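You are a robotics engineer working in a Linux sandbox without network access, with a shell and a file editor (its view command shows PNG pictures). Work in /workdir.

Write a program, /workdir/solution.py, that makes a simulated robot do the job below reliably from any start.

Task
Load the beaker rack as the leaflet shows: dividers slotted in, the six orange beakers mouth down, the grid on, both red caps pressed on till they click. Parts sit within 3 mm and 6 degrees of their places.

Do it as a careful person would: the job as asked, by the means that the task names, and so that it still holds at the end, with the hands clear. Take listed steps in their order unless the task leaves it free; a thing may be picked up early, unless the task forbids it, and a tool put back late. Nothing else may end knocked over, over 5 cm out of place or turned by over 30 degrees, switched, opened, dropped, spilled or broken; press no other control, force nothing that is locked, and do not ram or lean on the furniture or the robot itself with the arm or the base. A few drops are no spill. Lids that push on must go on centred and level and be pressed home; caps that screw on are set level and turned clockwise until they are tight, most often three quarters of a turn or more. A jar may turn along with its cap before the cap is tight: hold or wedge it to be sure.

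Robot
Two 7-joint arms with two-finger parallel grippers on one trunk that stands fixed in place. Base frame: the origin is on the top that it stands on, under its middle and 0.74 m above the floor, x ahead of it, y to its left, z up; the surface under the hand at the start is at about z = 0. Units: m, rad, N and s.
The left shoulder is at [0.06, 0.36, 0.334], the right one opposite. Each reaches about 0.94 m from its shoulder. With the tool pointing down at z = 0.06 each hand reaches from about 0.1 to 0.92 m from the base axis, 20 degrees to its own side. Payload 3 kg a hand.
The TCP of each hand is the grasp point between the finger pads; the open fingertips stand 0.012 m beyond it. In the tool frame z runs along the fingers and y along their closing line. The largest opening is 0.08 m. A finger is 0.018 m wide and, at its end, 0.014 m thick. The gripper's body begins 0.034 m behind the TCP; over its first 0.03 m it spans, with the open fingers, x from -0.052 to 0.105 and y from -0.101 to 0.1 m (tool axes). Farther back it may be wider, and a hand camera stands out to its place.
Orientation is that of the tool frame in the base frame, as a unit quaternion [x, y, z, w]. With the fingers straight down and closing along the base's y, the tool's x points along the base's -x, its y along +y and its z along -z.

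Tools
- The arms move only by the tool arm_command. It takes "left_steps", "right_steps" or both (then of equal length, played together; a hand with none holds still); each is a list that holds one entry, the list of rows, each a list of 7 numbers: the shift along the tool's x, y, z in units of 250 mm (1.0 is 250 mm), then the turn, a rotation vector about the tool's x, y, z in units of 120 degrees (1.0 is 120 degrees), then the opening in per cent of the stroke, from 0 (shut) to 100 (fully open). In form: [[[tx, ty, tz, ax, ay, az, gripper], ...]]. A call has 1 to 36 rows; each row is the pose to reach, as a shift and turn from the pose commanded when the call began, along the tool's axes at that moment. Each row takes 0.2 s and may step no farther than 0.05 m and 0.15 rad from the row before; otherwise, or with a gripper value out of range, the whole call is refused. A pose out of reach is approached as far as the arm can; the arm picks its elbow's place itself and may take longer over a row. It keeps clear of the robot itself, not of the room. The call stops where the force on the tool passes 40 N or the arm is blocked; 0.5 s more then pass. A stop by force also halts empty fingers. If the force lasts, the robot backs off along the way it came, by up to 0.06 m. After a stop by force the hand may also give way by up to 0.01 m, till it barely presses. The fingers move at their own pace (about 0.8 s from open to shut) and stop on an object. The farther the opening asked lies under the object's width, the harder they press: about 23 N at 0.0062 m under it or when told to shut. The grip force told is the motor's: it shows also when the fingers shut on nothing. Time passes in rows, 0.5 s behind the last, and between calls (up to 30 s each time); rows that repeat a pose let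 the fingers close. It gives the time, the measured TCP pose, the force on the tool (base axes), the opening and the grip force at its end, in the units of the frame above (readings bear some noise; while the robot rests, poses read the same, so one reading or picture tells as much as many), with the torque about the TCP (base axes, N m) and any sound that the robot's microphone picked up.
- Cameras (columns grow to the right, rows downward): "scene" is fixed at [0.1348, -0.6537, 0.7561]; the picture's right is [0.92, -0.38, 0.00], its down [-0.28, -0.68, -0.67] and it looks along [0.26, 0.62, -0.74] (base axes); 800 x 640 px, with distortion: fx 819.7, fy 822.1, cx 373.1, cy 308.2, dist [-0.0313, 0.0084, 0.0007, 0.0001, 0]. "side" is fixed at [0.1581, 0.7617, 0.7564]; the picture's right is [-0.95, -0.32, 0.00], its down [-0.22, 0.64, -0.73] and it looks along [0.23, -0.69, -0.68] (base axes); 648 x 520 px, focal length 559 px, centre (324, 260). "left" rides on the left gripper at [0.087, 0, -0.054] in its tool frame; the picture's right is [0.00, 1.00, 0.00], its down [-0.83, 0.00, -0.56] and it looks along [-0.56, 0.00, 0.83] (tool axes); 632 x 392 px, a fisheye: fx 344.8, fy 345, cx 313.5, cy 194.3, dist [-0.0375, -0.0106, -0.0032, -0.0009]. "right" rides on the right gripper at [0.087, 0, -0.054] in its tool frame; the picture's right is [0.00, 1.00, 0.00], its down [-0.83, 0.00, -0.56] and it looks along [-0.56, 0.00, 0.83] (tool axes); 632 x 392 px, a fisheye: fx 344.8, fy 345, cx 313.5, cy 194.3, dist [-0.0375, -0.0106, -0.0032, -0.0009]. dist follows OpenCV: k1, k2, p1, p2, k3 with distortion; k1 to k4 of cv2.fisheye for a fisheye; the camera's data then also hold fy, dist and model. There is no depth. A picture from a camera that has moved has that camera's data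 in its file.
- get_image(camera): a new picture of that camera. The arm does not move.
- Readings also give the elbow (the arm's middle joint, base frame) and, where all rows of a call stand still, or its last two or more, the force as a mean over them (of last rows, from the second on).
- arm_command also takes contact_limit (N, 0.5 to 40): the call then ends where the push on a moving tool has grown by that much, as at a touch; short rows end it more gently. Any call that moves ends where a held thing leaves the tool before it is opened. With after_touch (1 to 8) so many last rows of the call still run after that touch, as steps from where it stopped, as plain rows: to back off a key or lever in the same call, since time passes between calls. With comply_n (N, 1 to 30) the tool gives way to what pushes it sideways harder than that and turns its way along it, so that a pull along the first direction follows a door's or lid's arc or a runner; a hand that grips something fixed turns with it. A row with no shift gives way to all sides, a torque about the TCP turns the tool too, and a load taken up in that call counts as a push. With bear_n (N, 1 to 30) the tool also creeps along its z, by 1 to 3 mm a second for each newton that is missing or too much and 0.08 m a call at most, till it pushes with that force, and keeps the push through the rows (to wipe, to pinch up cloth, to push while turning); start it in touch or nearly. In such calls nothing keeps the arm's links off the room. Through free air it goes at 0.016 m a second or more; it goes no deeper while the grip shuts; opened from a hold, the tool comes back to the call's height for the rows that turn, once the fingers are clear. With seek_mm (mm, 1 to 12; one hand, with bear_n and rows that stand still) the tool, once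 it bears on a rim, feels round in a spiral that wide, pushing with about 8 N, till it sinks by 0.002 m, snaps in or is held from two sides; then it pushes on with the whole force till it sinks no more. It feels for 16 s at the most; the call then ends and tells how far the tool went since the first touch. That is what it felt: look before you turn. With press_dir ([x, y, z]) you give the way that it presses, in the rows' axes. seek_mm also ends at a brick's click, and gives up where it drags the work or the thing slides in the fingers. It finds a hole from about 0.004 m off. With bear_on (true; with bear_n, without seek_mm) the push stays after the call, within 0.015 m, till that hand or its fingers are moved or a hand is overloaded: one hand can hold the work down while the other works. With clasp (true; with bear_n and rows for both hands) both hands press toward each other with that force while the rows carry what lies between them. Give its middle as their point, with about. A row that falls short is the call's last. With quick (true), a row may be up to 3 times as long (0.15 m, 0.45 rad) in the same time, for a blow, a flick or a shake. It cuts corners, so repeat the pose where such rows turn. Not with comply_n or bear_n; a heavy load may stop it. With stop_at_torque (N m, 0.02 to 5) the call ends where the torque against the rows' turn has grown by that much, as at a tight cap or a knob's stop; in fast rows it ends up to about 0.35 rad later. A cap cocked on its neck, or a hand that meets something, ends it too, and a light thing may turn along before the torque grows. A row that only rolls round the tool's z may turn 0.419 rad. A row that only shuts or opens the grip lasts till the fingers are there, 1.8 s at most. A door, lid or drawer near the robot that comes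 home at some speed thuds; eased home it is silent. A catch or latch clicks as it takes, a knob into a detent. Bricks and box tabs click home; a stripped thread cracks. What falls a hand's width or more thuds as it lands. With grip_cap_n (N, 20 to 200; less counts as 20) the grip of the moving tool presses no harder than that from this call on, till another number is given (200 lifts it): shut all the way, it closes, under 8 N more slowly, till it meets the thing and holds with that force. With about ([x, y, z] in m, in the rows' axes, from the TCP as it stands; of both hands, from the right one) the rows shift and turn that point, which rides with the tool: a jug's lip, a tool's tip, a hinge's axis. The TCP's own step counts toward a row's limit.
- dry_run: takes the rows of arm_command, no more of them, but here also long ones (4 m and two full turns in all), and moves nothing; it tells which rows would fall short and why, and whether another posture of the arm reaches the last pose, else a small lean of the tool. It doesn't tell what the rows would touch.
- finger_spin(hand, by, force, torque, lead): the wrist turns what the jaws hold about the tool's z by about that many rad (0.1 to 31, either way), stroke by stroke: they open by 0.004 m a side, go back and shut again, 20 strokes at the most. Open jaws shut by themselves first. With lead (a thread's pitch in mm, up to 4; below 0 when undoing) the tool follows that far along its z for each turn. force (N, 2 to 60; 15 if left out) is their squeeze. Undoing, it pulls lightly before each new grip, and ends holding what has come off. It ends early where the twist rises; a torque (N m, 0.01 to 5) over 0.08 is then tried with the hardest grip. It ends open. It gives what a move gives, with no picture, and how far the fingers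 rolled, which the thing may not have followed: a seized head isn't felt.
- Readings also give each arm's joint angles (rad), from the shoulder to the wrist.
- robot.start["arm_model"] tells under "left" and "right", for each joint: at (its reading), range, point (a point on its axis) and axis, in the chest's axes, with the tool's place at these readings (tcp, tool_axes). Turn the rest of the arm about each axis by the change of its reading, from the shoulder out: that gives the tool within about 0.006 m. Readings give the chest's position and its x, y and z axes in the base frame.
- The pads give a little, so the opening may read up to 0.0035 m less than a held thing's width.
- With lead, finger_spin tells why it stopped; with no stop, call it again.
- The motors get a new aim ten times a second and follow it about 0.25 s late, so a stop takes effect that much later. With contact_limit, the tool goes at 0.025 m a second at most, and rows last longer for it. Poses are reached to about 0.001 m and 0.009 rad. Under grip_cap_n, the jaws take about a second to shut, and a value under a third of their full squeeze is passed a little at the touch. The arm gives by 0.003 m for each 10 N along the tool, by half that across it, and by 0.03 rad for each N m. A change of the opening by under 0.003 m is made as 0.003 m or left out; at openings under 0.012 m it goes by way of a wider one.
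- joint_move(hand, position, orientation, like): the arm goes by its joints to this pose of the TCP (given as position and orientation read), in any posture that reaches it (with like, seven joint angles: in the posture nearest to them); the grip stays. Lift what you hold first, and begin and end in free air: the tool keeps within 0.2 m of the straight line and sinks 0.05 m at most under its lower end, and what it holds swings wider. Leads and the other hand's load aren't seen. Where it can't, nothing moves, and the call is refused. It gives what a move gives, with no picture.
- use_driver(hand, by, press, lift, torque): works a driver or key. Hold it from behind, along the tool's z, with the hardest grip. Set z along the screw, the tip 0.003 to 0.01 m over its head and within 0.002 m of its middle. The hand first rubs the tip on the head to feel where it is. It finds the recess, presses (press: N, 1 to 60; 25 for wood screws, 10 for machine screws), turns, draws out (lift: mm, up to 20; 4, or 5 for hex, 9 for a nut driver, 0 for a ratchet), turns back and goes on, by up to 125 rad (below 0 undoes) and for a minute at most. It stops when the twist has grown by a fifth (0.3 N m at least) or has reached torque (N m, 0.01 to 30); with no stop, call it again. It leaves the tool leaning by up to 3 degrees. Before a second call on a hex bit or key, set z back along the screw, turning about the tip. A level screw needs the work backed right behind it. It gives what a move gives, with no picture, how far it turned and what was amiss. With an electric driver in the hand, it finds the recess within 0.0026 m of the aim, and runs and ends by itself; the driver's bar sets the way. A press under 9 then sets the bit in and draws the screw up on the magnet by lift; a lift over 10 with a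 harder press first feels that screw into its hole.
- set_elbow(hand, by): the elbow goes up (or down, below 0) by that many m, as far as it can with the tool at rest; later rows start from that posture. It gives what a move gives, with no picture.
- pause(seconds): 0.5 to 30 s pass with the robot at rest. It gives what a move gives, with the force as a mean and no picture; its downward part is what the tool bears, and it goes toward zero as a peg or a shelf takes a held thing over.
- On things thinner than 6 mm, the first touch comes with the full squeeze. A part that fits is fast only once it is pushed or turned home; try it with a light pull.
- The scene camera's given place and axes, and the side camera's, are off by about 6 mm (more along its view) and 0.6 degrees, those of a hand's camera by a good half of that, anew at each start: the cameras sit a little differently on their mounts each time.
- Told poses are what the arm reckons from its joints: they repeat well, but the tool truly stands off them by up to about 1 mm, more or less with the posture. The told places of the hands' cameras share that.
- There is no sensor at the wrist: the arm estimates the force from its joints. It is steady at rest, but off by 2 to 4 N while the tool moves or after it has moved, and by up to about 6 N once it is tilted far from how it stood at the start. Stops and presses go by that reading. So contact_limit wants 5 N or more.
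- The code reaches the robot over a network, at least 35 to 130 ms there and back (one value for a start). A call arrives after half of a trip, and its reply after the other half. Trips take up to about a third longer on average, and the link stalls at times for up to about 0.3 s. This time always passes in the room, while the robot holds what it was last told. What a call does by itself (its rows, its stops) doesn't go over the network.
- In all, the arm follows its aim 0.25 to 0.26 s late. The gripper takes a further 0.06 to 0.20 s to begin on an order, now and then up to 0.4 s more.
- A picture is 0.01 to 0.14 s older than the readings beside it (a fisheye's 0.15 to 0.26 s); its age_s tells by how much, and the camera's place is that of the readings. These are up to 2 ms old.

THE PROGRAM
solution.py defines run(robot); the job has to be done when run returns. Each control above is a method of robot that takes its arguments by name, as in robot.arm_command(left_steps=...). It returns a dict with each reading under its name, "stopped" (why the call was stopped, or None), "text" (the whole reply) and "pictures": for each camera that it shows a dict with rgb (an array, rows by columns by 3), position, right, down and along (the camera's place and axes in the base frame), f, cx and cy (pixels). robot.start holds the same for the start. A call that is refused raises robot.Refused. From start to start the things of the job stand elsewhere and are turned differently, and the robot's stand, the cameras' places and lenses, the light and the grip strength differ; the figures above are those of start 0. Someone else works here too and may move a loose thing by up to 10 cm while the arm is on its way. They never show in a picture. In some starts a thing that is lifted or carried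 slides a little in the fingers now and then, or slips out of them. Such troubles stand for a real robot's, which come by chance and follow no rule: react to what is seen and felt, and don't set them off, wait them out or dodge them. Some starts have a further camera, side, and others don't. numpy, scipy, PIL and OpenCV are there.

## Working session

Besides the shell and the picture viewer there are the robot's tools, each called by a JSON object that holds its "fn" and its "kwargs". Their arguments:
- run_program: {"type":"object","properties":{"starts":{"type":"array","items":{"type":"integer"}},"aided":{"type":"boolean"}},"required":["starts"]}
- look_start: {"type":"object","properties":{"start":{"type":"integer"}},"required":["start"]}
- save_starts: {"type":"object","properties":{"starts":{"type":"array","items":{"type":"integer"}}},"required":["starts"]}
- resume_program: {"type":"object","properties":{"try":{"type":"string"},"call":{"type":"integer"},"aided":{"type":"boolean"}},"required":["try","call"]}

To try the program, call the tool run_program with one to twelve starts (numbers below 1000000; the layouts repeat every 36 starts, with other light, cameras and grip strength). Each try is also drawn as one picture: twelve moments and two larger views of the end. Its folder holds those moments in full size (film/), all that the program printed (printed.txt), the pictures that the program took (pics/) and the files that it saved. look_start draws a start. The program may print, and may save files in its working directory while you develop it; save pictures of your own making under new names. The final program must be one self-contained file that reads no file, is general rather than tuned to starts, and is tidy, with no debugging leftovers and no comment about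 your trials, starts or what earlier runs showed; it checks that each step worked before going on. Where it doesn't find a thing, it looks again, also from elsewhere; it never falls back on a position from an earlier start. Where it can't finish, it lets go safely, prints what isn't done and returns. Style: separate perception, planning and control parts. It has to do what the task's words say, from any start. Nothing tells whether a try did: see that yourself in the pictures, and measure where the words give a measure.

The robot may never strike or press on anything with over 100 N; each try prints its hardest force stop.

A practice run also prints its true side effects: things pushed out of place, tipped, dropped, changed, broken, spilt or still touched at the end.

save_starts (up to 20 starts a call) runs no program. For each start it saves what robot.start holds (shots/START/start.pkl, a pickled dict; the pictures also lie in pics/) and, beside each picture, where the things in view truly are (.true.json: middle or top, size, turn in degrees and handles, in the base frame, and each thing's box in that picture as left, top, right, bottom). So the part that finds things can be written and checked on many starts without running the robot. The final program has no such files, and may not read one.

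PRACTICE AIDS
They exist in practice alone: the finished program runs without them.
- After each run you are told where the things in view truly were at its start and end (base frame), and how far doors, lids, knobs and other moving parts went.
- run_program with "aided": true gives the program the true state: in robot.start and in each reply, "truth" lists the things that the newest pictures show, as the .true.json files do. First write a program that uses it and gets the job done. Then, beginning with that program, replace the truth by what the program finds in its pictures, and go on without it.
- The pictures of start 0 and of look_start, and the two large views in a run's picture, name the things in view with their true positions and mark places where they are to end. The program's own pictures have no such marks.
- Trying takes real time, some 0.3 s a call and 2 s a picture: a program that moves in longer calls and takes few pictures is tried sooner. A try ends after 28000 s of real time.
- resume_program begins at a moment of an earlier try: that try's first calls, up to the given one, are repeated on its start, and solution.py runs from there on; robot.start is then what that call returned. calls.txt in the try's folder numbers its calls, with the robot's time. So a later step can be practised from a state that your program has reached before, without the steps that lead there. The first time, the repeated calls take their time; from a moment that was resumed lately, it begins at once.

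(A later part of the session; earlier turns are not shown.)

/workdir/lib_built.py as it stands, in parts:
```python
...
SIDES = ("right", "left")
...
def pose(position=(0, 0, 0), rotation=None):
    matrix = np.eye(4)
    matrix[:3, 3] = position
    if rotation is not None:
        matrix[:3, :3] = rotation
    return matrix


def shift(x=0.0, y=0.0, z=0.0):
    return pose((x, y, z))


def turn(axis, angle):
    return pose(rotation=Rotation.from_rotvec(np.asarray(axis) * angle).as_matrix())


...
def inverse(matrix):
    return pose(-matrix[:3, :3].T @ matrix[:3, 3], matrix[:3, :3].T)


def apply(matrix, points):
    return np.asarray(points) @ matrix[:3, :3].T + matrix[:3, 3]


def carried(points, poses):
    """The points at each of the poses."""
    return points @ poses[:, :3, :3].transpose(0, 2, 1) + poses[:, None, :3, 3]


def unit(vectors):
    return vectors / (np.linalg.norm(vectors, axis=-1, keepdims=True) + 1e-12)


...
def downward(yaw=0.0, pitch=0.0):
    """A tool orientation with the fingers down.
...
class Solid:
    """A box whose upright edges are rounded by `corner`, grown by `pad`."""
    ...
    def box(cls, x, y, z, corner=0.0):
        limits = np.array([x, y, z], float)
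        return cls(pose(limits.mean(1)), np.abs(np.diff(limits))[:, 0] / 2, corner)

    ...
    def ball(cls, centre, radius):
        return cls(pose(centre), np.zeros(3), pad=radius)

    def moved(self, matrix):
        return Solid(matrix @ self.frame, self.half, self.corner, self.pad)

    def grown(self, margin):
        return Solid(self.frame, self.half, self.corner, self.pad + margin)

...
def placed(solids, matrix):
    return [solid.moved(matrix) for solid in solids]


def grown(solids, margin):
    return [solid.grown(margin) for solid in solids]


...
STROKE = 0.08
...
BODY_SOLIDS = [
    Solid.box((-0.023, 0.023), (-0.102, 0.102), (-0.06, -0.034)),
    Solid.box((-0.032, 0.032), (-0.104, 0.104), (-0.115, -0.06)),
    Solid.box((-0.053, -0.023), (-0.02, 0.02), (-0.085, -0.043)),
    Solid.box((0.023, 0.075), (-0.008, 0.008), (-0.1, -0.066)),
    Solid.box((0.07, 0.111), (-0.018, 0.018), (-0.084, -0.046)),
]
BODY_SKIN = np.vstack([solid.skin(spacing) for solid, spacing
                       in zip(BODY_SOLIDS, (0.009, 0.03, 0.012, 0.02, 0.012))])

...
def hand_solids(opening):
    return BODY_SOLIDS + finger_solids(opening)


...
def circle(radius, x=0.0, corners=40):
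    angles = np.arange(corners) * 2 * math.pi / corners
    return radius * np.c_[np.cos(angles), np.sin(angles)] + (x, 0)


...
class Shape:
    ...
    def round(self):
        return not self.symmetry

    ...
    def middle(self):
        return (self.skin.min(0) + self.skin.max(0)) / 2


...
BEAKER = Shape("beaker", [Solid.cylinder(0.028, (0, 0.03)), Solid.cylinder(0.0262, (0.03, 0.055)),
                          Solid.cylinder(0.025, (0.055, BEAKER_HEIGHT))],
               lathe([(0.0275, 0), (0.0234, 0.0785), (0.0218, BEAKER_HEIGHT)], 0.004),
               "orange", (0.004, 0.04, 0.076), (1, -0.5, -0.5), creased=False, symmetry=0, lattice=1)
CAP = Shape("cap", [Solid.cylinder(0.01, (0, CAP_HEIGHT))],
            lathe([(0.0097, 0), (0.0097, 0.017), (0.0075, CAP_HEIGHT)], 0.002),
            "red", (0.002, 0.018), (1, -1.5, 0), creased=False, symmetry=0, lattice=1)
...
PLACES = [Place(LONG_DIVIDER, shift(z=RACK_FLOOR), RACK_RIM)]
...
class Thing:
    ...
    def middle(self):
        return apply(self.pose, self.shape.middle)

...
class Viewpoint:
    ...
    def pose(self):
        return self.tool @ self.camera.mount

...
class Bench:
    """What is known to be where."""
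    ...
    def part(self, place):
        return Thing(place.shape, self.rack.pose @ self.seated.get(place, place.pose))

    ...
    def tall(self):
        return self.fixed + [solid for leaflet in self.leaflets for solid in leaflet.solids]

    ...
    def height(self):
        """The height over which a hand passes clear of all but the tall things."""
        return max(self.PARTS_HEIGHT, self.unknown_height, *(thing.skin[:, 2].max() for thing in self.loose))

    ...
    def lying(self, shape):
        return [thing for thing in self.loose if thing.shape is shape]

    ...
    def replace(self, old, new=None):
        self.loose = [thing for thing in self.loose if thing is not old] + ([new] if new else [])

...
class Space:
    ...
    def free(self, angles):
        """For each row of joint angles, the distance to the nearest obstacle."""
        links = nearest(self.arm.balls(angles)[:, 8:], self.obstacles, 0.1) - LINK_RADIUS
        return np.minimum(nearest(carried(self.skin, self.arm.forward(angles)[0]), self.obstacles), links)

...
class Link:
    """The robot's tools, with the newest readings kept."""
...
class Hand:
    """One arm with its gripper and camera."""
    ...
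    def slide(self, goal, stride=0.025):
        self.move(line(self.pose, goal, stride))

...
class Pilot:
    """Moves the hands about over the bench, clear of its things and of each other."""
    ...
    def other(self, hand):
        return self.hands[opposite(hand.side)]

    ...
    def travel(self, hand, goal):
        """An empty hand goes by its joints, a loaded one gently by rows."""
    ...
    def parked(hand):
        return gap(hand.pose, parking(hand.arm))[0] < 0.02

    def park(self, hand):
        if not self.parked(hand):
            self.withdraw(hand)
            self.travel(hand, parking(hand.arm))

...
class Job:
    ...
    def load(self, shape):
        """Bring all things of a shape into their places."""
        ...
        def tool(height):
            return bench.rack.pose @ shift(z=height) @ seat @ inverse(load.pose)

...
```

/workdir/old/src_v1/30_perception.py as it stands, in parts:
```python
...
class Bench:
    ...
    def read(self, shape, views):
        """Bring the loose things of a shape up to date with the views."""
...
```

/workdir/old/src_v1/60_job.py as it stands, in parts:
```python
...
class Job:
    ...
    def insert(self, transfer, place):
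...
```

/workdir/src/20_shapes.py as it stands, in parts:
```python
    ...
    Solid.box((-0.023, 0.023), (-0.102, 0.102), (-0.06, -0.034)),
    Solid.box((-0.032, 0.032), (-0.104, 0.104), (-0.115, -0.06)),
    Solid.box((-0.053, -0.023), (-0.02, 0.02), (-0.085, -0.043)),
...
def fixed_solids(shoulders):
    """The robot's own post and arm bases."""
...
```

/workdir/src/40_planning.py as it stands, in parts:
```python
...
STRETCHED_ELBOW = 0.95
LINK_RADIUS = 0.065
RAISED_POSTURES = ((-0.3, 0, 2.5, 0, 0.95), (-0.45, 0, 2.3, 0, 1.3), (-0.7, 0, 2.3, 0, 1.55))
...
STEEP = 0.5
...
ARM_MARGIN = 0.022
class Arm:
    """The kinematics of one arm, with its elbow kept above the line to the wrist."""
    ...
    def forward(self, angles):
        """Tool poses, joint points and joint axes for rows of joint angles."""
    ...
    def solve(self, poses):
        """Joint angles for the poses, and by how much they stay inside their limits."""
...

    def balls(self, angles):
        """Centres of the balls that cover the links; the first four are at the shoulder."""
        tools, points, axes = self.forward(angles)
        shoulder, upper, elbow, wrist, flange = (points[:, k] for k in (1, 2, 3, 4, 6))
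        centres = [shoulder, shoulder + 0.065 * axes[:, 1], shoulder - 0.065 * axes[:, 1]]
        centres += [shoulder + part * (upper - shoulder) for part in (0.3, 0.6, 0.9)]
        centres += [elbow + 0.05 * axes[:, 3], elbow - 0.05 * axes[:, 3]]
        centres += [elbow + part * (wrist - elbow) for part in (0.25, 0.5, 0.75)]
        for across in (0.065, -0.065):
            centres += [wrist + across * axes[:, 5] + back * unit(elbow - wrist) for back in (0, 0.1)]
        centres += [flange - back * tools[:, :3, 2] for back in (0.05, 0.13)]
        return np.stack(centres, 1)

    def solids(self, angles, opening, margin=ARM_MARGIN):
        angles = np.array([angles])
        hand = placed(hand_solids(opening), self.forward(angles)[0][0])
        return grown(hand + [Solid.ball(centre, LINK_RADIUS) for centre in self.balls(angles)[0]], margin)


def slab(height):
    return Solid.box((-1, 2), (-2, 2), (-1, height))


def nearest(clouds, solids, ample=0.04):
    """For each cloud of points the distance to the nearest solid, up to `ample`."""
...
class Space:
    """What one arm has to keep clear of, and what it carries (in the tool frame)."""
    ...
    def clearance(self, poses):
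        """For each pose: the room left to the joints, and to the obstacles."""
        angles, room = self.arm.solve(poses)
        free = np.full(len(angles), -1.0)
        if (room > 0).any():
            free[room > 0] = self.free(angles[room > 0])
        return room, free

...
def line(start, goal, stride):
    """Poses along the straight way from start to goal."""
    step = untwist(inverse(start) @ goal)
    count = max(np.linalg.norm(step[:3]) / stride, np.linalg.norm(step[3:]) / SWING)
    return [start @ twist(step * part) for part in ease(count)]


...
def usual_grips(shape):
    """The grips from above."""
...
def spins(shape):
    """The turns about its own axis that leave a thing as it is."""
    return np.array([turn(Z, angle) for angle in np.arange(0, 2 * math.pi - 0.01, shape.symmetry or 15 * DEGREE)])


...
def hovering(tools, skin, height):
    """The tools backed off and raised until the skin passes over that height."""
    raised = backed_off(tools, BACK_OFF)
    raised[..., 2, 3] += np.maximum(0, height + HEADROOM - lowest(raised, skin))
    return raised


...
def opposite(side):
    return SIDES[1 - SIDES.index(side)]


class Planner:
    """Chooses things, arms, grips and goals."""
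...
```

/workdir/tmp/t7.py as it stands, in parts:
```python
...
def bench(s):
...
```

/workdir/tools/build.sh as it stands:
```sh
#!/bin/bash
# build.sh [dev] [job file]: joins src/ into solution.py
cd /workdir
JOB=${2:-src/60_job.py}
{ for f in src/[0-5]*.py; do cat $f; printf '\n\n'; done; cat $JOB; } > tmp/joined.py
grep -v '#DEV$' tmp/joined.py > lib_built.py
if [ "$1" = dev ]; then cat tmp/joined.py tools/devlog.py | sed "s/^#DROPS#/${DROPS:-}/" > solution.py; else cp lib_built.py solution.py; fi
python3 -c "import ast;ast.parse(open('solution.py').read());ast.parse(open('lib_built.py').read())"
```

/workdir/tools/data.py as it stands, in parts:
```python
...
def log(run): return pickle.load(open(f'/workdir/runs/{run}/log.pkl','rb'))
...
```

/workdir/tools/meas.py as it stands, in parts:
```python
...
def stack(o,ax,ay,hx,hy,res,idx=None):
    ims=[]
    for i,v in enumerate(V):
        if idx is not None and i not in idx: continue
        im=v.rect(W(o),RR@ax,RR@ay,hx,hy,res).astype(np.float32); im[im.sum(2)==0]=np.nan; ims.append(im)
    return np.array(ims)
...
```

View /workdir/runs/013_start4/pics/000_scene.png

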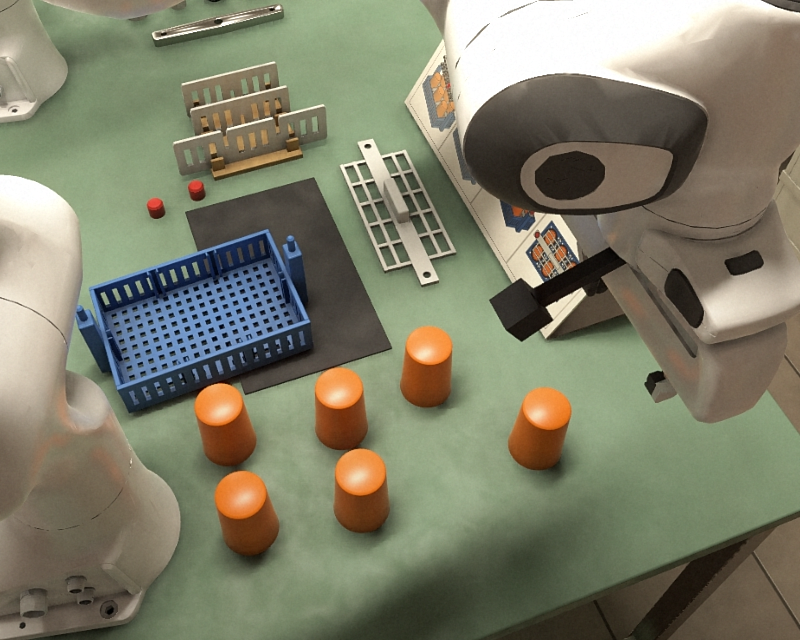

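View /workdir/runs/013_start4/pics/000_side.png

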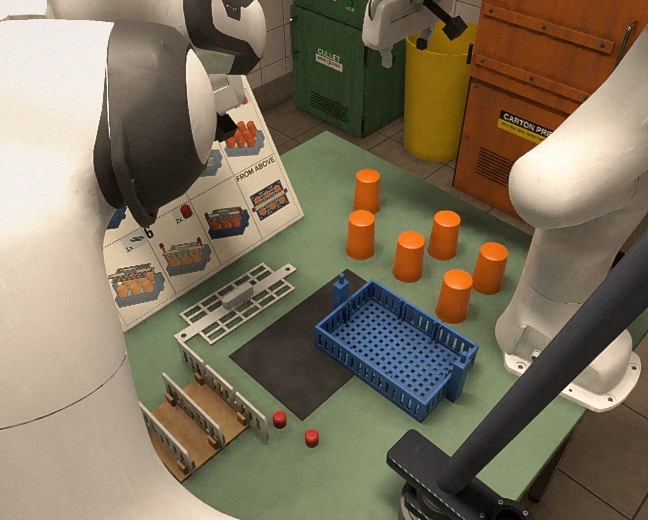

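```bash
cd /workdir; cat > tmp/t9.py <<'EOF'
from t7 import *
def why(P,b,arms,shape,poses,grips,jaws,without):
    for side,arm in arms.items():
        near=b.solids(*without)+[slab(0)]; high=[slab(b.height()),*b.tall(),*P.parked[opposite(side)]]
        for g in grips:
            tools=poses@g.tool
            ang,room=arm.solve(tools)
            ok=(room>0)&(tools[:,2,2]<-STEEP)
            name='%s %.0f/%.0f'%(side,g.tool[0,3]*1e3,np.degrees(np.arcsin(g.tool[2,0])))
            if not ok.any(): print('   ',name,'no reach', room.max().round(2), ang[room.argmax()].round(2)); continue
            low=Space(arm,near,getattr(g,jaws))
            f=nearest(carried(low.skin,tools[ok]),near,0.02); f2=low.clearance(tools[ok])[1]
            ab=Space(arm,high,STROKE,placed(shape.solids,inverse(g.tool)))
            tr,tf=ab.clearance(hovering(tools[ok],ab.skin,b.height()))
            k=np.argmax(np.min([f,f2,tf-0.01,tr-0.02],axis=0))
            print('   ',name,ok.sum(),'spin',np.flatnonzero(ok)[k],'hand %.0f link %.0f room %.2f top %.2f %.0f'%(f[k]*1e3,f2[k]*1e3,room[ok][k],tr[k],tf[k]*1e3), ang[ok][k].round(2))
if __name__=='__main__':
    b,arms=bench(4); P=Planner(arms,b); print(arms['right'].limits)
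    t=[t for t in b.lying(BEAKER) if np.linalg.norm(t.middle[:2]-(0.198,-0.308))<0.01][0]
    b.loose=[x for x in b.loose if x.shape is CAP or x is t]
    b.seated={p:p.pose for p in PLACES[:8]}
    why(P,b,arms,BEAKER,t.pose@spins(BEAKER),usual_grips(BEAKER),'taking',[t])
    b.loose.remove(t); b.seated={p:p.pose for p in PLACES[:10]}
    for p in PLACES[10:]:
        print(b.part(p).middle); why(P,b,arms,CAP,b.part(p).pose@spins(CAP),usual_grips(CAP),'leaving',[])
    for t in b.lying(CAP):
        print(t.middle); why(P,b,arms,CAP,t.pose@spins(CAP),usual_grips(CAP),'taking',[t])
EOF
timeout 500 python3 tmp/t9.py
```

```text
[[-2.862  2.862]
 [-1.728  1.728]
 [-2.862  2.862]
 [ 0.105  3.037]
 [-2.862  2.862]
 [-0.576  3.124]
 [-3.648  2.077]]
    right 0/-0 no reach -1.0 [ 0.36 -4.71  0.    3.3   0.    4.03  0.36]
    right 0/12 no reach -1.0 [ 0.36 -0.43  0.    3.3   0.18  0.41  0.18]
    right 0/-12 no reach -1.0 [ 0.6  -6.07  0.    3.3   0.17  5.54  0.46]
    right 0/24 no reach -0.21 [ 0.34 -0.27  0.    3.21  0.05  0.62  0.03]
    right 0/-24 no reach -0.21 [ 0.34 -0.27  0.    3.21  0.05  0.62 -3.11]
    right 0/36 no reach -0.06 [ 0.33 -0.11  0.    3.07  0.05  0.81  0.02]
    right 0/46 6 spin 4 hand 4 link 4 room 0.01 top 0.03 4 [ 0.64  0.    0.    3.   -0.36  0.94 -0.07]
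    left 0/-0 20 spin 22 hand -8 link -19 room 0.71 top 0.69 -58 [1.37 0.74 0.   1.66 0.   0.74 0.84]
    left 0/12 22 spin 21 hand -24 link -43 room 0.51 top 0.48 -38 [1.34 0.83 0.   1.46 0.13 1.03 0.48]
    left 0/-12 20 spin 12 hand 16 link -24 room 0.65 top 0.63 -29 [ 1.33  0.77  0.    1.6   0.28  0.84 -2.  ]
    left 0/24 22 spin 21 hand -17 link -40 room 0.24 top 0.20 -35 [1.31 0.98 0.   1.19 0.21 1.35 0.44]
    left 0/-24 18 spin 13 hand 9 link -3 room 0.67 top 0.68 -8 [ 1.29  0.77  0.    1.62  0.58  0.85 -2.  ]
    left 0/36 18 spin 5 hand 9 link -12 room 0.56 top 0.09 -20 [1.42 0.69 0.   1.84 1.49 0.24 1.31]
    left 0/46 15 spin 5 hand 1 link 1 room 0.80 top 0.59 -20 [1.39 0.69 0.   1.83 1.95 0.34 0.85]
[ 0.319 -0.159  0.107]
    right 0/-0 20 spin 0 hand 5 link 5 room 0.05 top 0.05 17 [ 0.66 -0.13  0.    2.96 -0.05  0.31  0.66]
    right 0/12 21 spin 0 hand 4 link 4 room 0.16 top 0.17 17 [ 0.64 -0.09  0.    2.84  0.19  0.56  0.42]
    right 0/-12 16 spin 12 hand 4 link 4 room 0.16 top 0.17 17 [ 0.64 -0.09  0.    2.84  0.19  0.56 -2.72]
    right 0/24 22 spin 0 hand 3 link 3 room 0.29 top 0.30 17 [ 0.59 -0.01  0.    2.71  0.28  0.8   0.31]
    right 0/-24 13 spin 12 hand 3 link 3 room 0.29 top 0.30 17 [ 0.59 -0.01  0.    2.71  0.28  0.8  -2.83]
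    right 0/36 22 spin 0 hand 3 link 3 room 0.43 top 0.43 17 [0.53 0.1  0.   2.58 0.32 1.03 0.25]
    right 0/46 22 spin 0 hand 3 link 3 room 0.54 top 0.54 17 [0.5  0.21 0.   2.47 0.33 1.22 0.22]
    left 0/-0 20 spin 12 hand 5 link 5 room 0.89 top 0.89 17 [ 1.11  0.42  0.    2.12 -0.03  0.59 -1.97]
    left 0/12 22 spin 12 hand 4 link 4 room 0.85 top 0.84 17 [ 1.13  0.41  0.    2.16 -0.43  0.52 -1.61]
    left 0/-12 19 spin 0 hand 4 link 4 room 0.34 top 0.39 17 [ 1.13  0.41  0.    2.16 -0.43  0.52  1.54]
    left 0/24 23 spin 0 hand 3 link 3 room 0.99 top 0.99 17 [1.02 0.51 0.   1.94 0.44 0.94 0.76]
    left 0/-24 18 spin 12 hand 3 link 3 room 0.99 top 0.99 17 [ 1.02  0.51  0.    1.94  0.44  0.94 -2.38]
    left 0/36 24 spin 12 hand 3 link 3 room 0.86 top 0.84 17 [ 1.2   0.43  0.    2.15 -1.14  0.68 -0.94]
    left 0/46 22 spin 0 hand 3 link 3 room 0.78 top 0.78 17 [0.92 0.66 0.   1.73 0.64 1.33 0.61]
[ 0.094 -0.168  0.103]
    right 0/-0 no reach -1.0 [ 1.4  -0.64  0.    3.3  -0.05  0.41  1.4 ]
    right 0/12 no reach -0.22 [ 1.4  -0.48  0.    3.22 -0.01  0.6   0.07]
    right 0/-12 no reach -0.22 [ 1.4  -0.48  0.    3.22 -0.01  0.6  -3.08]
    right 0/24 no reach -0.07 [ 1.4  -0.32  0.    3.08  0.    0.8   0.05]
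    right 0/-24 no reach -0.07 [ 1.4  -0.32  0.    3.08  0.    0.8  -3.09]
    right 0/36 6 spin 5 hand 1 link 1 room 0.07 top 0.08 17 [ 1.39 -0.15  0.    2.94  0.01  0.99  0.04]
    right 0/46 10 spin 5 hand 1 link 1 room 0.19 top 0.19 17 [ 1.39 -0.01  0.    2.82  0.01  1.14  0.03]
    left 0/-0 21 spin 23 hand 4 link -26 room 0.56 top 0.56 -27 [ 1.51  0.32  0.    2.3  -0.04  0.51  1.32]
    left 0/12 21 spin 23 hand 3 link 3 room 0.76 top 0.76 -5 [1.48 0.34 0.   2.24 0.31 0.64 1.  ]
    left 0/-12 19 spin 11 hand 3 link 3 room 0.76 top 0.76 -5 [ 1.48  0.34  0.    2.24  0.31  0.64 -2.14]
    left 0/24 24 spin 2 hand 1 link 1 room 0.66 top 0.54 11 [1.49 0.31 0.   2.34 0.92 0.44 1.22]
    left 0/-24 17 spin 14 hand 1 link 1 room 0.67 top 0.64 11 [ 1.49  0.31  0.    2.34  0.92  0.44 -1.92]
    left 0/36 23 spin 1 hand 3 link 3 room 0.74 top 0.72 17 [1.39 0.35 0.   2.26 1.03 0.73 0.83]
    left 0/46 23 spin 2 hand 1 link 1 room 0.69 top 0.65 17 [1.37 0.34 0.   2.32 1.43 0.73 0.68]
[0.194 0.032 0.01 ]
    right 0/-0 20 spin 12 hand 4 link 4 room 0.38 top 0.32 17 [ 1.24  0.39  0.    2.63  0.01  0.12 -1.91]
    right 0/12 24 spin 12 hand 2 link 2 room 0.46 top 0.30 17 [ 1.15  0.41  0.    2.55 -1.1   0.21 -0.91]
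    right 0/-12 16 spin 12 hand 2 link 2 room 0.47 top 0.39 17 [ 1.26  0.4   0.    2.54  0.66  0.33 -2.52]
    right 0/24 22 spin 12 hand 1 link 1 room 0.49 top 0.32 17 [ 1.24  0.4   0.    2.52 -1.39  0.4  -0.56]
    right 0/-24 14 spin 12 hand 1 link 1 room 0.55 top 0.47 17 [ 1.18  0.43  0.    2.46  0.78  0.57 -2.69]
    right 0/36 22 spin 0 hand 1 link 1 room 0.63 top 0.55 17 [1.09 0.48 0.   2.37 0.81 0.8  0.36]
    right 0/46 22 spin 22 hand 1 link 1 room 0.56 top 0.42 17 [1.02 0.47 0.   2.45 1.34 0.83 0.3 ]
    left 0/-0 20 spin 0 hand 4 link 4 room 0.21 top 0.14 17 [1.2  0.33 0.   2.8  0.08 0.01 1.12]
    left 0/12 24 spin 12 hand 2 link 2 room 0.34 top 0.12 17 [ 1.05  0.35  0.    2.66 -1.44  0.18 -0.67]
    left 0/-12 16 spin 12 hand 2 link 2 room 0.31 top 0.21 17 [ 1.24  0.33  0.    2.69  0.82  0.27 -2.71]
    left 0/24 22 spin 12 hand 1 link 1 room 0.35 top 0.13 13 [ 1.17  0.33  0.    2.66 -1.62  0.38 -0.38]
    left 0/-24 16 spin 12 hand 1 link 1 room 0.39 top 0.30 17 [ 1.13  0.35  0.    2.62  0.84  0.52 -2.82]
    left 0/36 22 spin 0 hand 1 link 1 room 0.47 top 0.39 17 [1.02 0.4  0.   2.53 0.82 0.75 0.26]
    left 0/46 22 spin 22 hand 1 link 1 room 0.69 top 0.63 17 [1.03 0.53 0.   2.32 0.41 1.07 0.16]
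[0.249 0.043 0.01 ]
    right 0/-0 20 spin 11 hand 4 link 4 room 0.48 top 0.42 17 [ 1.13  0.43  0.    2.53  0.01  0.18 -1.76]
    right 0/12 24 spin 9 hand 2 link 2 room 0.56 top 0.49 17 [ 1.12  0.44  0.    2.45 -0.57  0.37 -0.69]
    right 0/-12 17 spin 7 hand 2 link 2 room 0.54 top 0.34 17 [ 1.27  0.46  0.    2.47  1.27  0.12 -1.82]
    right 0/24 22 spin 9 hand 1 link 1 room 0.64 top 0.57 17 [ 1.2   0.47  0.    2.37 -0.71  0.6  -0.5 ]
    right 0/-24 13 spin 8 hand 1 link 1 room 0.57 top 0.37 17 [ 1.17  0.45  0.    2.44  1.59  0.33 -2.47]
    right 0/36 22 spin 9 hand 1 link 1 room 0.73 top 0.66 17 [ 1.28  0.53  0.    2.28 -0.77  0.83 -0.41]
    right 0/46 22 spin 21 hand 1 link 1 room 0.60 top 0.45 17 [0.94 0.5  0.   2.41 1.49 0.8  0.33]
    left 0/-0 21 spin 23 hand 4 link 4 room 0.25 top 0.19 17 [1.04 0.35 0.   2.76 0.01 0.04 0.76]
    left 0/12 24 spin 9 hand 2 link 2 room 0.15 top 0.06 17 [ 1.12  0.41  0.    2.84  0.23 -0.31 -3.03]
    left 0/-12 16 spin 21 hand 2 link 2 room 0.15 top 0.06 17 [ 1.12  0.41  0.    2.84  0.23 -0.31  0.11]
    left 0/24 21 spin 20 hand 1 link 1 room 0.51 top 0.48 17 [ 1.03  0.4   0.    2.49 -0.01  0.67 -0.01]
    left 0/-24 14 spin 8 hand 1 link 1 room 0.30 top 0.30 17 [ 1.03  0.4   0.    2.49 -0.01  0.67 -3.15]
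    left 0/36 21 spin 21 hand 1 link 1 room 0.67 top 0.63 17 [0.99 0.49 0.   2.34 0.15 0.94 0.08]
    left 0/46 21 spin 21 hand 1 link 1 room 0.80 top 0.76 17 [0.97 0.58 0.   2.2  0.15 1.16 0.07]
```

```bash
cd /workdir; cat tools/data.py; python3 - <<'EOF'
import pickle,numpy as np
np.set_printoptions(precision=4,suppress=True)
s=pickle.load(open('shots/4/start.pkl','rb'))
print(s.keys()); m=s['arm_model']['left']
for k,v in m.items(): print(k,np.array(v))
print({k:v for k,v in s['pictures']['scene'].items() if k!='rgb'})
EOF
```

```text
"""Loads recorded tries as views."""
import pickle, glob, json, cv2, numpy as np, sys
import lib_built as L
def log(run): return pickle.load(open(f'/workdir/runs/{run}/log.pkl','rb'))
def pictures(run):
    """(side, picture, readings) for each get_image of the run"""
    lg=log(run); files=[f for f in sorted(glob.glob(f'/workdir/runs/{run}/pics/*.png')) if '/000_' not in f]
    out=[]; last=lg[0][2]; k=0
    for name,kw,rep in lg[1:]:
        if name=='get_image' and 'pictures' in rep:
            side=kw['camera']; p=dict(rep['pictures'][side]); p['rgb']=cv2.imread(files[k])[...,::-1].copy(); p['file']=files[k]; k+=1
            out.append((side,p,last))
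        elif 'left_position' in rep: last=rep
    return out
def truth(run):
    T={}
    for t in log(run)[0][2].get('truth',[]): T.setdefault(t['name'],[]).append(t)
    return T
def view(cam,side,p,rd):
    axes=np.array([p['right'],p['down'],p['along']]).T
    turned=L.Rotation.from_matrix(axes@L.CAMERA_MOUNT[:3,:3].T).as_matrix()
    v=L.View(cam,p['rgb'],L.pose(rd[f'{side}_position'],turned),rd[f'{side}_width']); v.side=side; v.p=p; v.rd=rd
    return v
def views(run):
    cams={}; out=[]
    for side,p,rd in pictures(run):
        if side not in cams: cams[side]=L.Camera(p)
        out.append(view(cams[side],side,p,rd))
    return out
def draw(view,things,scale=1,blockers=(),crop=None):
    im=np.clip(view.rgb,0,255).astype(np.uint8)[...,::-1]
    im=cv2.resize(im,None,fx=scale,fy=scale,interpolation=cv2.INTER_CUBIC)
    P=[]
    for t in things:
        o=L.Outline(t,view,t.pose,blockers)
        if len(o.pixels)<2: continue
        d,w=o.match(1.5); P.append(o.pixels)
        for p,dd,ww in zip(o.pixels,d,w):
            q=((p+0.5)*scale-0.5).round().astype(int)
            cv2.circle(im,(int(q[0]),int(q[1])),0 if scale<2 else 1,(0,255,255) if abs(dd)<1.2 and ww>0.3 else (255,0,255),-1)
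    if crop and P:
        c=(np.vstack(P).max(0)+np.vstack(P).min(0))/2*scale; x=int(np.clip(c[0]-crop[0]/2,0,im.shape[1]-crop[0])); y=int(np.clip(c[1]-crop[1]/2,0,im.shape[0]-crop[1])); im=im[y:y+crop[1],x:x+crop[0]]
    return im
def desc(t): return '%s(%.4f %.4f %.4f yaw %.1f lean %.1f s %.2f)'%(t.shape.name,*t.pose[:3,3],np.degrees(L.heading(t.pose)),np.degrees(L.lean(t.pose)),t.support)
dict_keys(['stopped', 'text', 'time', 'left_position', 'left_orientation', 'left_ft_force', 'left_moment', 'left_width', 'left_finger_force', 'left_joint angles', 'left_elbow', 'right_position', 'right_orientation', 'right_ft_force', 'right_moment', 'right_width', 'right_finger_force', 'right_joint angles', 'right_elbow', 'chest position', 'chest axes', 'pictures', 'arm_model'])
at [ 0.6426  0.3807  0.0918  1.6792 -0.0386  1.0845  0.7468]
range [[-2.8623  2.8623]
 [-1.7279  1.7279]
 [-2.8623  2.8623]
 [ 0.1047  3.0369]
 [-2.8623  2.8623]
 [-0.576   3.1241]
 [-3.6477  2.0769]]
point [[ 0.06    0.36    0.    ]
 [ 0.06    0.36    0.    ]
 [ 0.154   0.2896  0.2934]
 [ 0.2105  0.2379  0.2629]
 [ 0.4902 -0.0163  0.156 ]
 [ 0.4902 -0.0163  0.156 ]
 [ 0.5548 -0.0759  0.0489]]
axis [[ 0.      0.     -1.    ]
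 [ 0.5993  0.8005  0.    ]
 [-0.2974  0.2226 -0.9284]
 [ 0.6649  0.7461 -0.034 ]
 [-0.649   0.5997  0.4681]
 [ 0.6787  0.7344  0.    ]
 [ 0.0007 -0.0006  1.    ]]
slides [False False False False False False False]
tcp [ 0.5547 -0.0759 -0.0511]
tool_axes [[-1.     -0.0009  0.0007]
 [-0.0009  1.      0.0006]
 [-0.0007  0.0006 -1.    ]]
{'position': array([ 0.1959, -0.755 ,  0.8135]), 'right': array([ 0.9368, -0.35  ,  0.    ]), 'down': array([-0.2809, -0.7518, -0.5966]), 'along': array([ 0.2088,  0.5589, -0.8025]), 'f': 874.7, 'cx': 373.1, 'cy': 308.2, 'fy': 877.3, 'dist': array([-0.0313,  0.0084,  0.0007,  0.0001,  0.    ]), 'model': 'radial', 'age_s': 0.096}
```

```bash
cd /workdir; python3 - <<'EOF'
import re
p='src/40_planning.py'; s=open(p).read()
old=s[s.index('    def balls(self, angles):'):s.index('def slab(height):')]
new='''    def balls(self, angles):
        """Centres of the balls that cover the links; the first six cover the upper arm."""
        tools, points, axes = self.forward(angles)
        shoulder, upper, elbow, wrist, flange = (points[:, k] for k in (1, 2, 3, 4, 6))
        forearm, outward, along = unit(elbow - wrist), axes[:, 5], tools[:, :3, 2]
        centres = [shoulder + side * axes[:, 1] for side in (0, 0.072, -0.072)]
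        centres += [shoulder + part * (upper - shoulder) for part in (0.33, 0.62, 0.9)]
        centres += [elbow + side * axes[:, 3] for side in (0.055, -0.055)]
        centres += [wrist + back * axes[:, 4] for back in (0.32, 0.25, 0.18)]
        centres += [wrist + 0.1 * forearm + 0.06 * outward, wrist + 0.072 * outward, wrist]
        centres += [flange - back * along for back in (0.05, 0.135)]
        return np.stack(centres, 1)

    def solids(self, angles, opening, margin=ARM_MARGIN):
        angles = np.array([angles])
        hand = placed(hand_solids(opening), self.forward(angles)[0][0])
        return grown(hand + [Solid.ball(centre, LINK_RADIUS) for centre in self.balls(angles)[0]], margin)


'''
s=s.replace(old,new).replace('LINK_RADIUS = 0.065','LINK_RADIUS = 0.06')
open(p,'w').write(s)
p='src/20_shapes.py'; s=open(p).read()
s=s.replace('''    Solid.box((0.07, 0.111), (-0.018, 0.018), (-0.084, -0.046)),
]''','''    Solid.box((0.07, 0.111), (-0.018, 0.018), (-0.084, -0.046)),
    Solid.box((-0.105, -0.03), (-0.022, 0.022), (-0.145, -0.108)),
]''').replace("(0.009, 0.03, 0.012, 0.02, 0.012))","(0.009, 0.03, 0.012, 0.02, 0.012, 0.025))")
open(p,'w').write(s)
EOF
tools/build.sh dev; cat > tmp/t11.py <<'EOF'
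import sys; sys.path.insert(0,'tools')
from data import *
from lib_built import *
ims=[]
for s,cam in ((4,'scene'),(7,'scene'),(12,'side'),(20,'scene')):
    st=pickle.load(open(f'shots/{s}/start.pkl','rb'))
    if cam not in st['pictures']: cam='scene'
    p=st['pictures'][cam]; im=p['rgb'][...,::-1].copy(); R=np.array([p['right'],p['down'],p['along']])
    def pr(P):
        q=(P-p['position'])@R.T; return q[...,:2]/q[...,2:]*p['f']+(p['cx'],p['cy']), q[...,2]
    for side in SIDES:
        a=Arm(st,side); ang=np.array([st[side+'_joint angles']])
        for c in a.balls(ang)[0]:
            u,z=pr(c)
            if z>0.1: cv2.circle(im,tuple(int(x) for x in u),int(LINK_RADIUS/z*p['f']),(255,0,0),1)
        T=a.forward(ang)[0][0]
        for so in BODY_SOLIDS:
            C=np.array(list(itertools.product((1,-1),repeat=3)))
            u,z=pr(apply(T@so.frame,C*so.half))
            if z.min()>0.1:
              for i,j in itertools.combinations(range(8),2):
                if (C[i]!=C[j]).sum()==1: cv2.line(im,tuple(u[i].astype(int).tolist()),tuple(u[j].astype(int).tolist()),(0,0,255),1)
    ims.append(cv2.resize(im,(800,640)))
cv2.imwrite('tmp/a.png',np.vstack([np.hstack(ims[:2]),np.hstack(ims[2:])]))
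EOF
python3 tmp/t11.py
```

```text
(no output)
```

View /workdir/tmp/a.png

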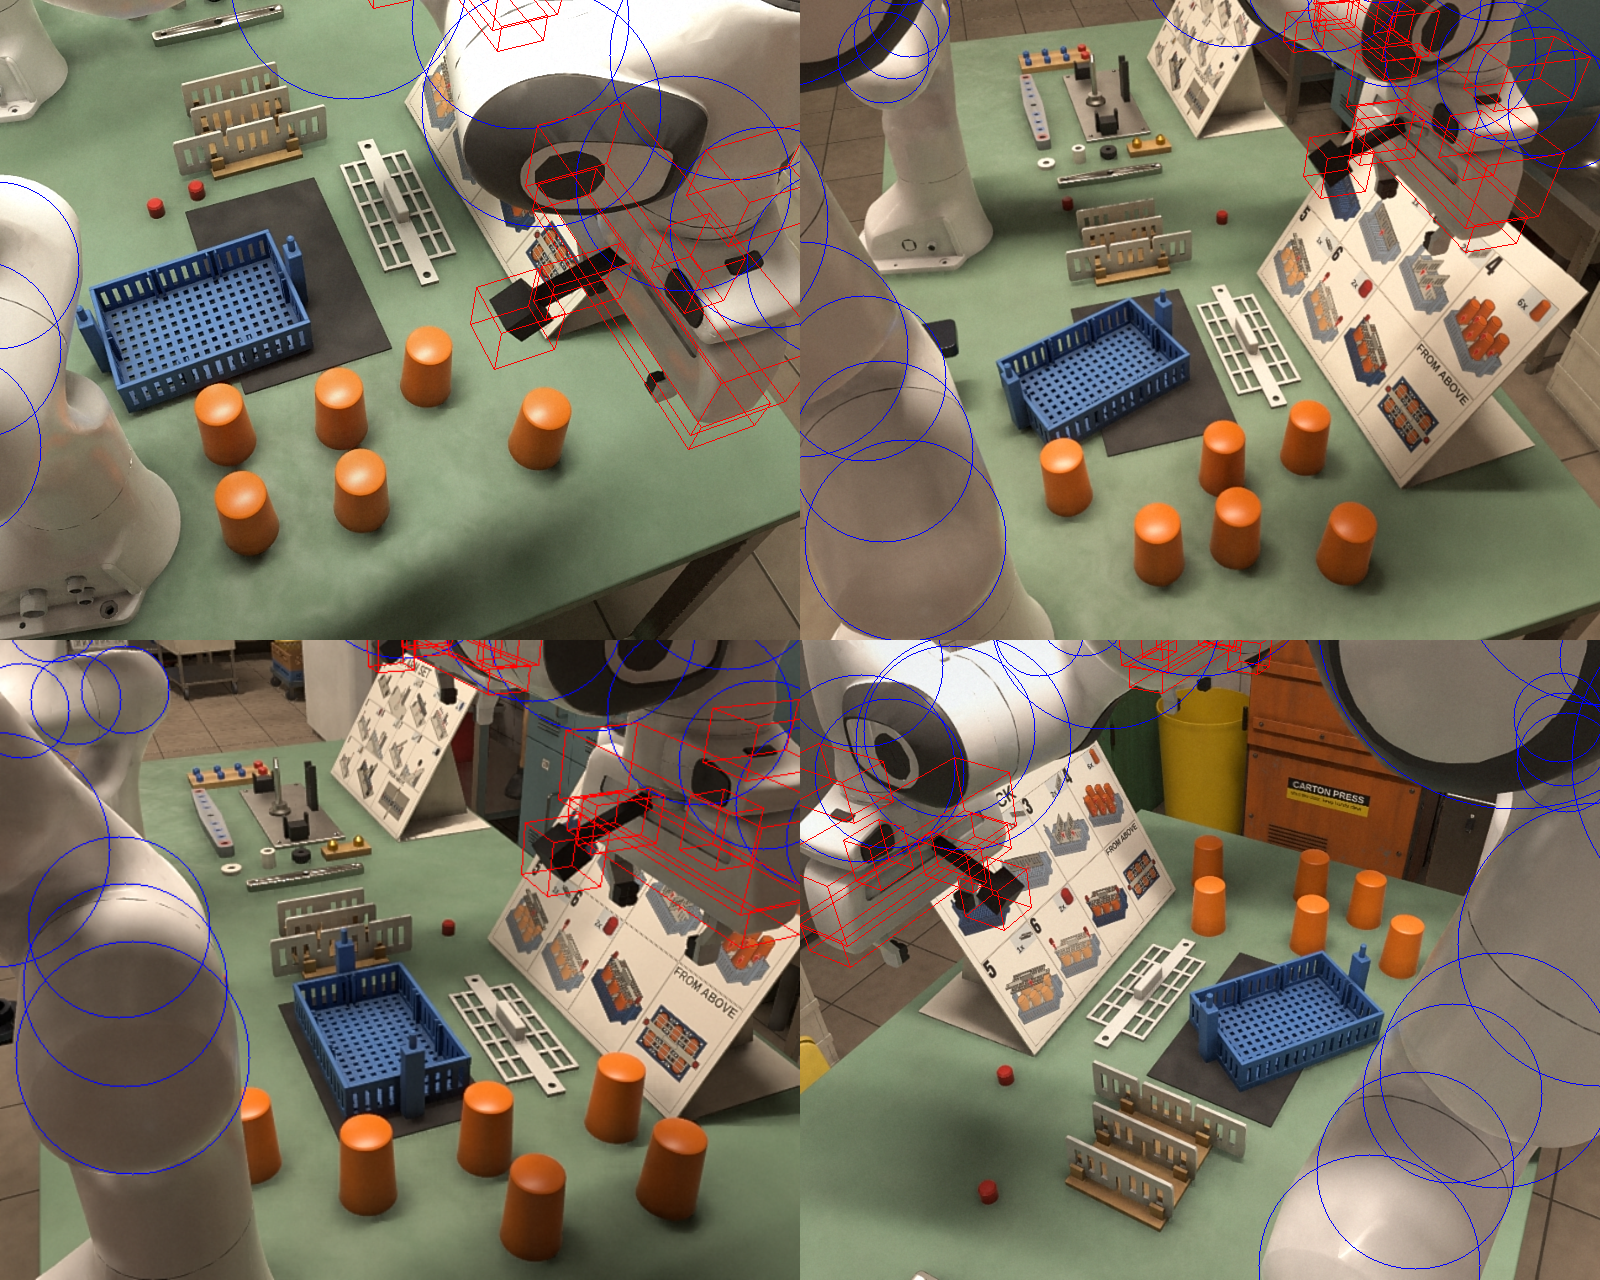

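```bash
cd /workdir; cat > tmp/t11.py <<'EOF'
import sys; sys.path.insert(0,'tools')
from data import *
from lib_built import *
ims=[]
cand=[(Solid.box((-0.022,0.022),(-0.105,-0.03),(-0.14,-0.108)),(0,0,255)),(Solid.box((-0.022,0.022),(-0.105,-0.03),(-0.14,-0.108)).moved(turn(Z,-math.pi/4)),(255,0,0))]
for s in range(36):
  st=pickle.load(open(f'shots/{s}/start.pkl','rb'))
  for cam in ('scene','side'):
    if cam not in st['pictures']: continue
    p=st['pictures'][cam]; im=p['rgb'][...,::-1].copy(); R=np.array([p['right'],p['down'],p['along']])
    def pr(P):
        q=(P-p['position'])@R.T; return q[...,:2]/q[...,2:]*p['f']+(p['cx'],p['cy']), q[...,2]
    for side in SIDES:
        a=Arm(st,side); ang=np.array([st[side+'_joint angles']]); T=a.forward(ang)[0][0]
        c,z=pr(apply(T,(0,-0.02,-0.12))); r=int(0.11/z*p['f'])
        if not(0.6*r<c[0]<im.shape[1]-0.6*r and 0.6*r<c[1]<im.shape[0]-0.6*r): continue
        for so,col in cand:
            C=np.array(list(itertools.product((1,-1),repeat=3)))
            u,z=pr(apply(T@so.frame,C*so.half))
            for i,j in itertools.combinations(range(8),2):
                if (C[i]!=C[j]).sum()==1: cv2.line(im,tuple(u[i].astype(int).tolist()),tuple(u[j].astype(int).tolist()),col,1)
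        ims.append(cv2.resize(cv2.getRectSubPix(im,(2*r,2*r),tuple(c.tolist())),(330,330)))
print(len(ims)); ims=(ims*8)[:8]
cv2.imwrite('tmp/a.png',np.vstack([np.hstack(ims[:4]),np.hstack(ims[4:])]))
EOF
python3 tmp/t11.py
```

```text
35
```

View /workdir/tmp/a.png

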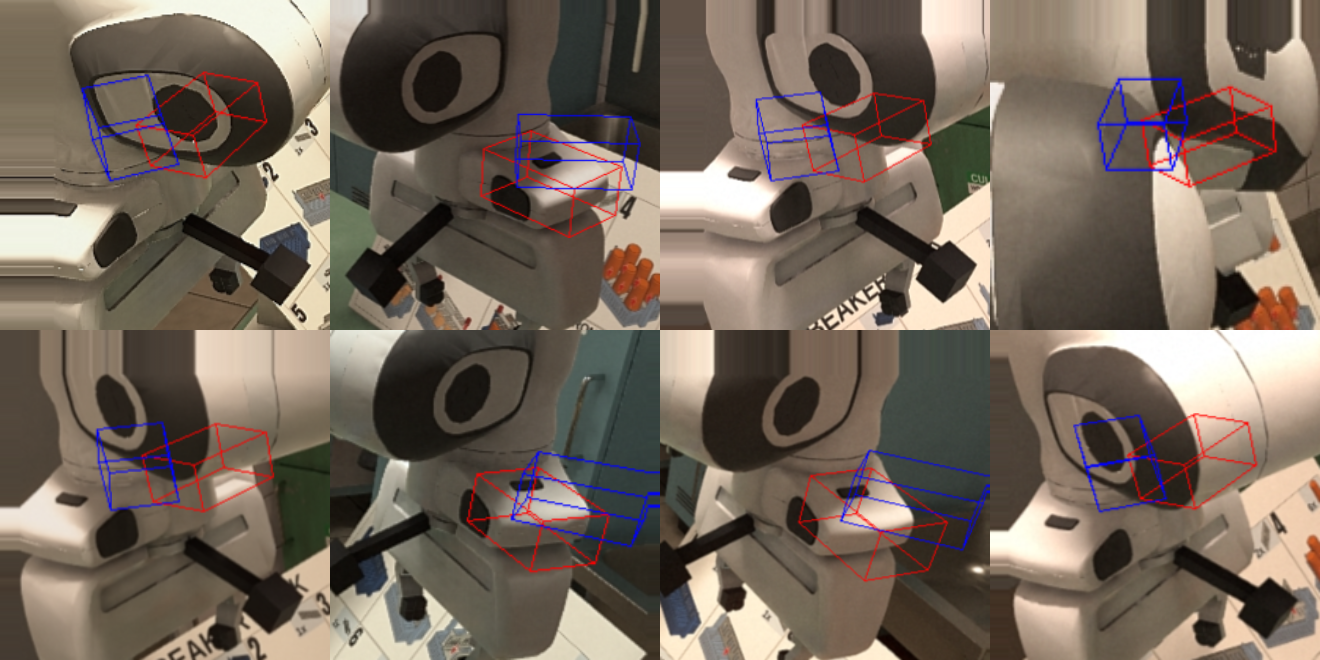

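```bash
cd /workdir; sed -i '/Solid.box((-0.105, -0.03), (-0.022, 0.022), (-0.145, -0.108)),/d; s/(0.009, 0.03, 0.012, 0.02, 0.012, 0.025))/(0.009, 0.03, 0.012, 0.02, 0.012))/; s/Solid.box((-0.032, 0.032), (-0.104, 0.104), (-0.115, -0.06))/Solid.box((-0.032, 0.032), (-0.104, 0.104), (-0.14, -0.06))/' src/20_shapes.py
cat > tmp/job_w.py <<'EOF'
def run(robot):
    link = Link(robot)
    hands = {side: Hand(link, side) for side in SIDES}
    bench = Bench(fixed_solids([h.arm.shoulder for h in hands.values()]))
    pilot = Pilot(hands, bench)
    for hand in hands.values():
        hand.slide(shift(z=max(0, 0.36 - hand.pose[2, 3])) @ hand.pose)
    bench.unknown_height = 0.1
    for hand in hands.values():
        pilot.park(pilot.other(hand))
        pilot.travel(hand, shift(0.33, 0.0, 0.17) @ downward(0))
        for c in ("scene", "side"):
            robot.get_image(camera=c)
EOF
tools/build.sh dev tmp/job_w.py
```

```text
(no output)
```

{"fn": "run_program", "kwargs": {"starts": [4], "aided": true}}

```text
start 4: the program crashed; ended at 7 s after 3 calls; force stops 0; side effects: none; picture: runs/014_start4/film.png
truly, at the start (base frame, m): 
truly, at the end (base frame, m): 
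Traceback (most recent call last):
  File "solution.py", line 1915, in run
    _real_run(rec)
    ~~~~~~~~~^^^^^
  File "solution.py", line 1850, in run
    pilot.travel(hand, shift(0.33, 0.0, 0.17) @ downward(0))
    ~~~~~~~~~~~~^^^^^^^^^^^^^^^^^^^^^^^^^^^^^^^^^^^^^^^^^^^^
  File "solution.py", line 1785, in travel
    raise Setback(f"the {hand.side} hand has no clear way")
<run_path>.Setback: the right hand has no clear way
```

```bash
cd /workdir; cat runs/014_start4/notes.txt | head -5; cat > tmp/t.py <<'EOF'
import sys; sys.path.insert(0,'tools')
from data import *
from lib_built import *
np.set_printoptions(precision=3,suppress=True)
lg=log('014_start4'); 
for n,k,r in lg[1:]: print(n,str(k)[:200],r.get('left_position'),r.get('right_position'),r.get('stopped'))
st=lg[0][2]; rd=lg[-1][2]
a=Arm(st,'right'); print(a.axes)
fx=fixed_solids([Arm(st,s).shoulder for s in SIDES])
sp=Space(a,[slab(0.118),*fx])
g=shift(0.33, 0.0, 0.17) @ downward(0)
ang,room=a.solve([g]); print(ang,room,sp.free(ang), a.balls(ang)[0], sp.free(np.array([rd['right_joint angles']])))
EOF
python3 tmp/t.py
```

```text
#3 Traceback (most recent call last):
  File "solution.py", line 1915, in run
    _real_run(rec)
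    ~~~~~~~~~^^^^^
  File "solution.py", line 1850, in run
arm_command {'right_steps': [[[0.0, 0.0, -0.039377777777777734, 0.0, 0.0, 0.0, 100.0], [0.0, 0.0, -0.1378222222222223, 0.0, 0.0, 0.0, 100.0], [0.0, 0.0, -0.17720000000000002, 0.0, 0.0, 0.0, 100.0], [0.0, 0.0, -0. [0.5546, -0.076, 0.2828] [0.4784, -0.4924, 0.3599] None
arm_command {'left_steps': [[[0.0, 0.0, -0.032505263157894815, 0.0, 0.0, 0.0, 100.0], [0.0, 0.0, -0.11376842105263152, 0.0, 0.0, 0.0, 100.0], [0.0, 0.0, -0.19503157894736844, 0.0, 0.0, 0.0, 100.0], [0.0, 0.0, -0. [0.5543, -0.0756, 0.3603] [0.4785, -0.4924, 0.3599] None
joint_move {'hand': 'left', 'position': [0.33, 0.6599999999999999, 0.33999999999999997], 'orientation': [-0.38268343236508995, 0.9238795325112866, -1.563949713782304e-16, -9.421330082752258e-17], 'like': [-0.837 [0.329, 0.6602, 0.3397] [0.4785, -0.4923, 0.3601] None
[[ 0.     0.     1.   ]
 [ 0.313  0.95   0.   ]
 [-0.288  0.095  0.953]
 [ 0.302  0.953 -0.004]
 [ 0.802 -0.256 -0.539]
 [ 0.304  0.953 -0.001]
 [ 0.    -0.001 -1.   ]]
[[ 0.927 -0.007  0.     2.56   0.     0.588  0.927]] [0.447] [-0.067] [[ 0.06  -0.36   0.334]
 [ 0.002 -0.317  0.334]
 [ 0.117 -0.403  0.334]
 [ 0.059 -0.36   0.438]
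 [ 0.059 -0.361  0.53 ]
 [ 0.059 -0.361  0.619]
 [ 0.064 -0.263  0.651]
 [ 0.152 -0.329  0.651]
 [ 0.384  0.072  0.111]
 [ 0.36   0.04   0.169]
 [ 0.337  0.009  0.227]
 [ 0.186 -0.092  0.447]
 [ 0.22  -0.027  0.377]
 [ 0.277 -0.07   0.377]
 [ 0.33   0.     0.32 ]
 [ 0.33   0.     0.405]] [0.04]
```

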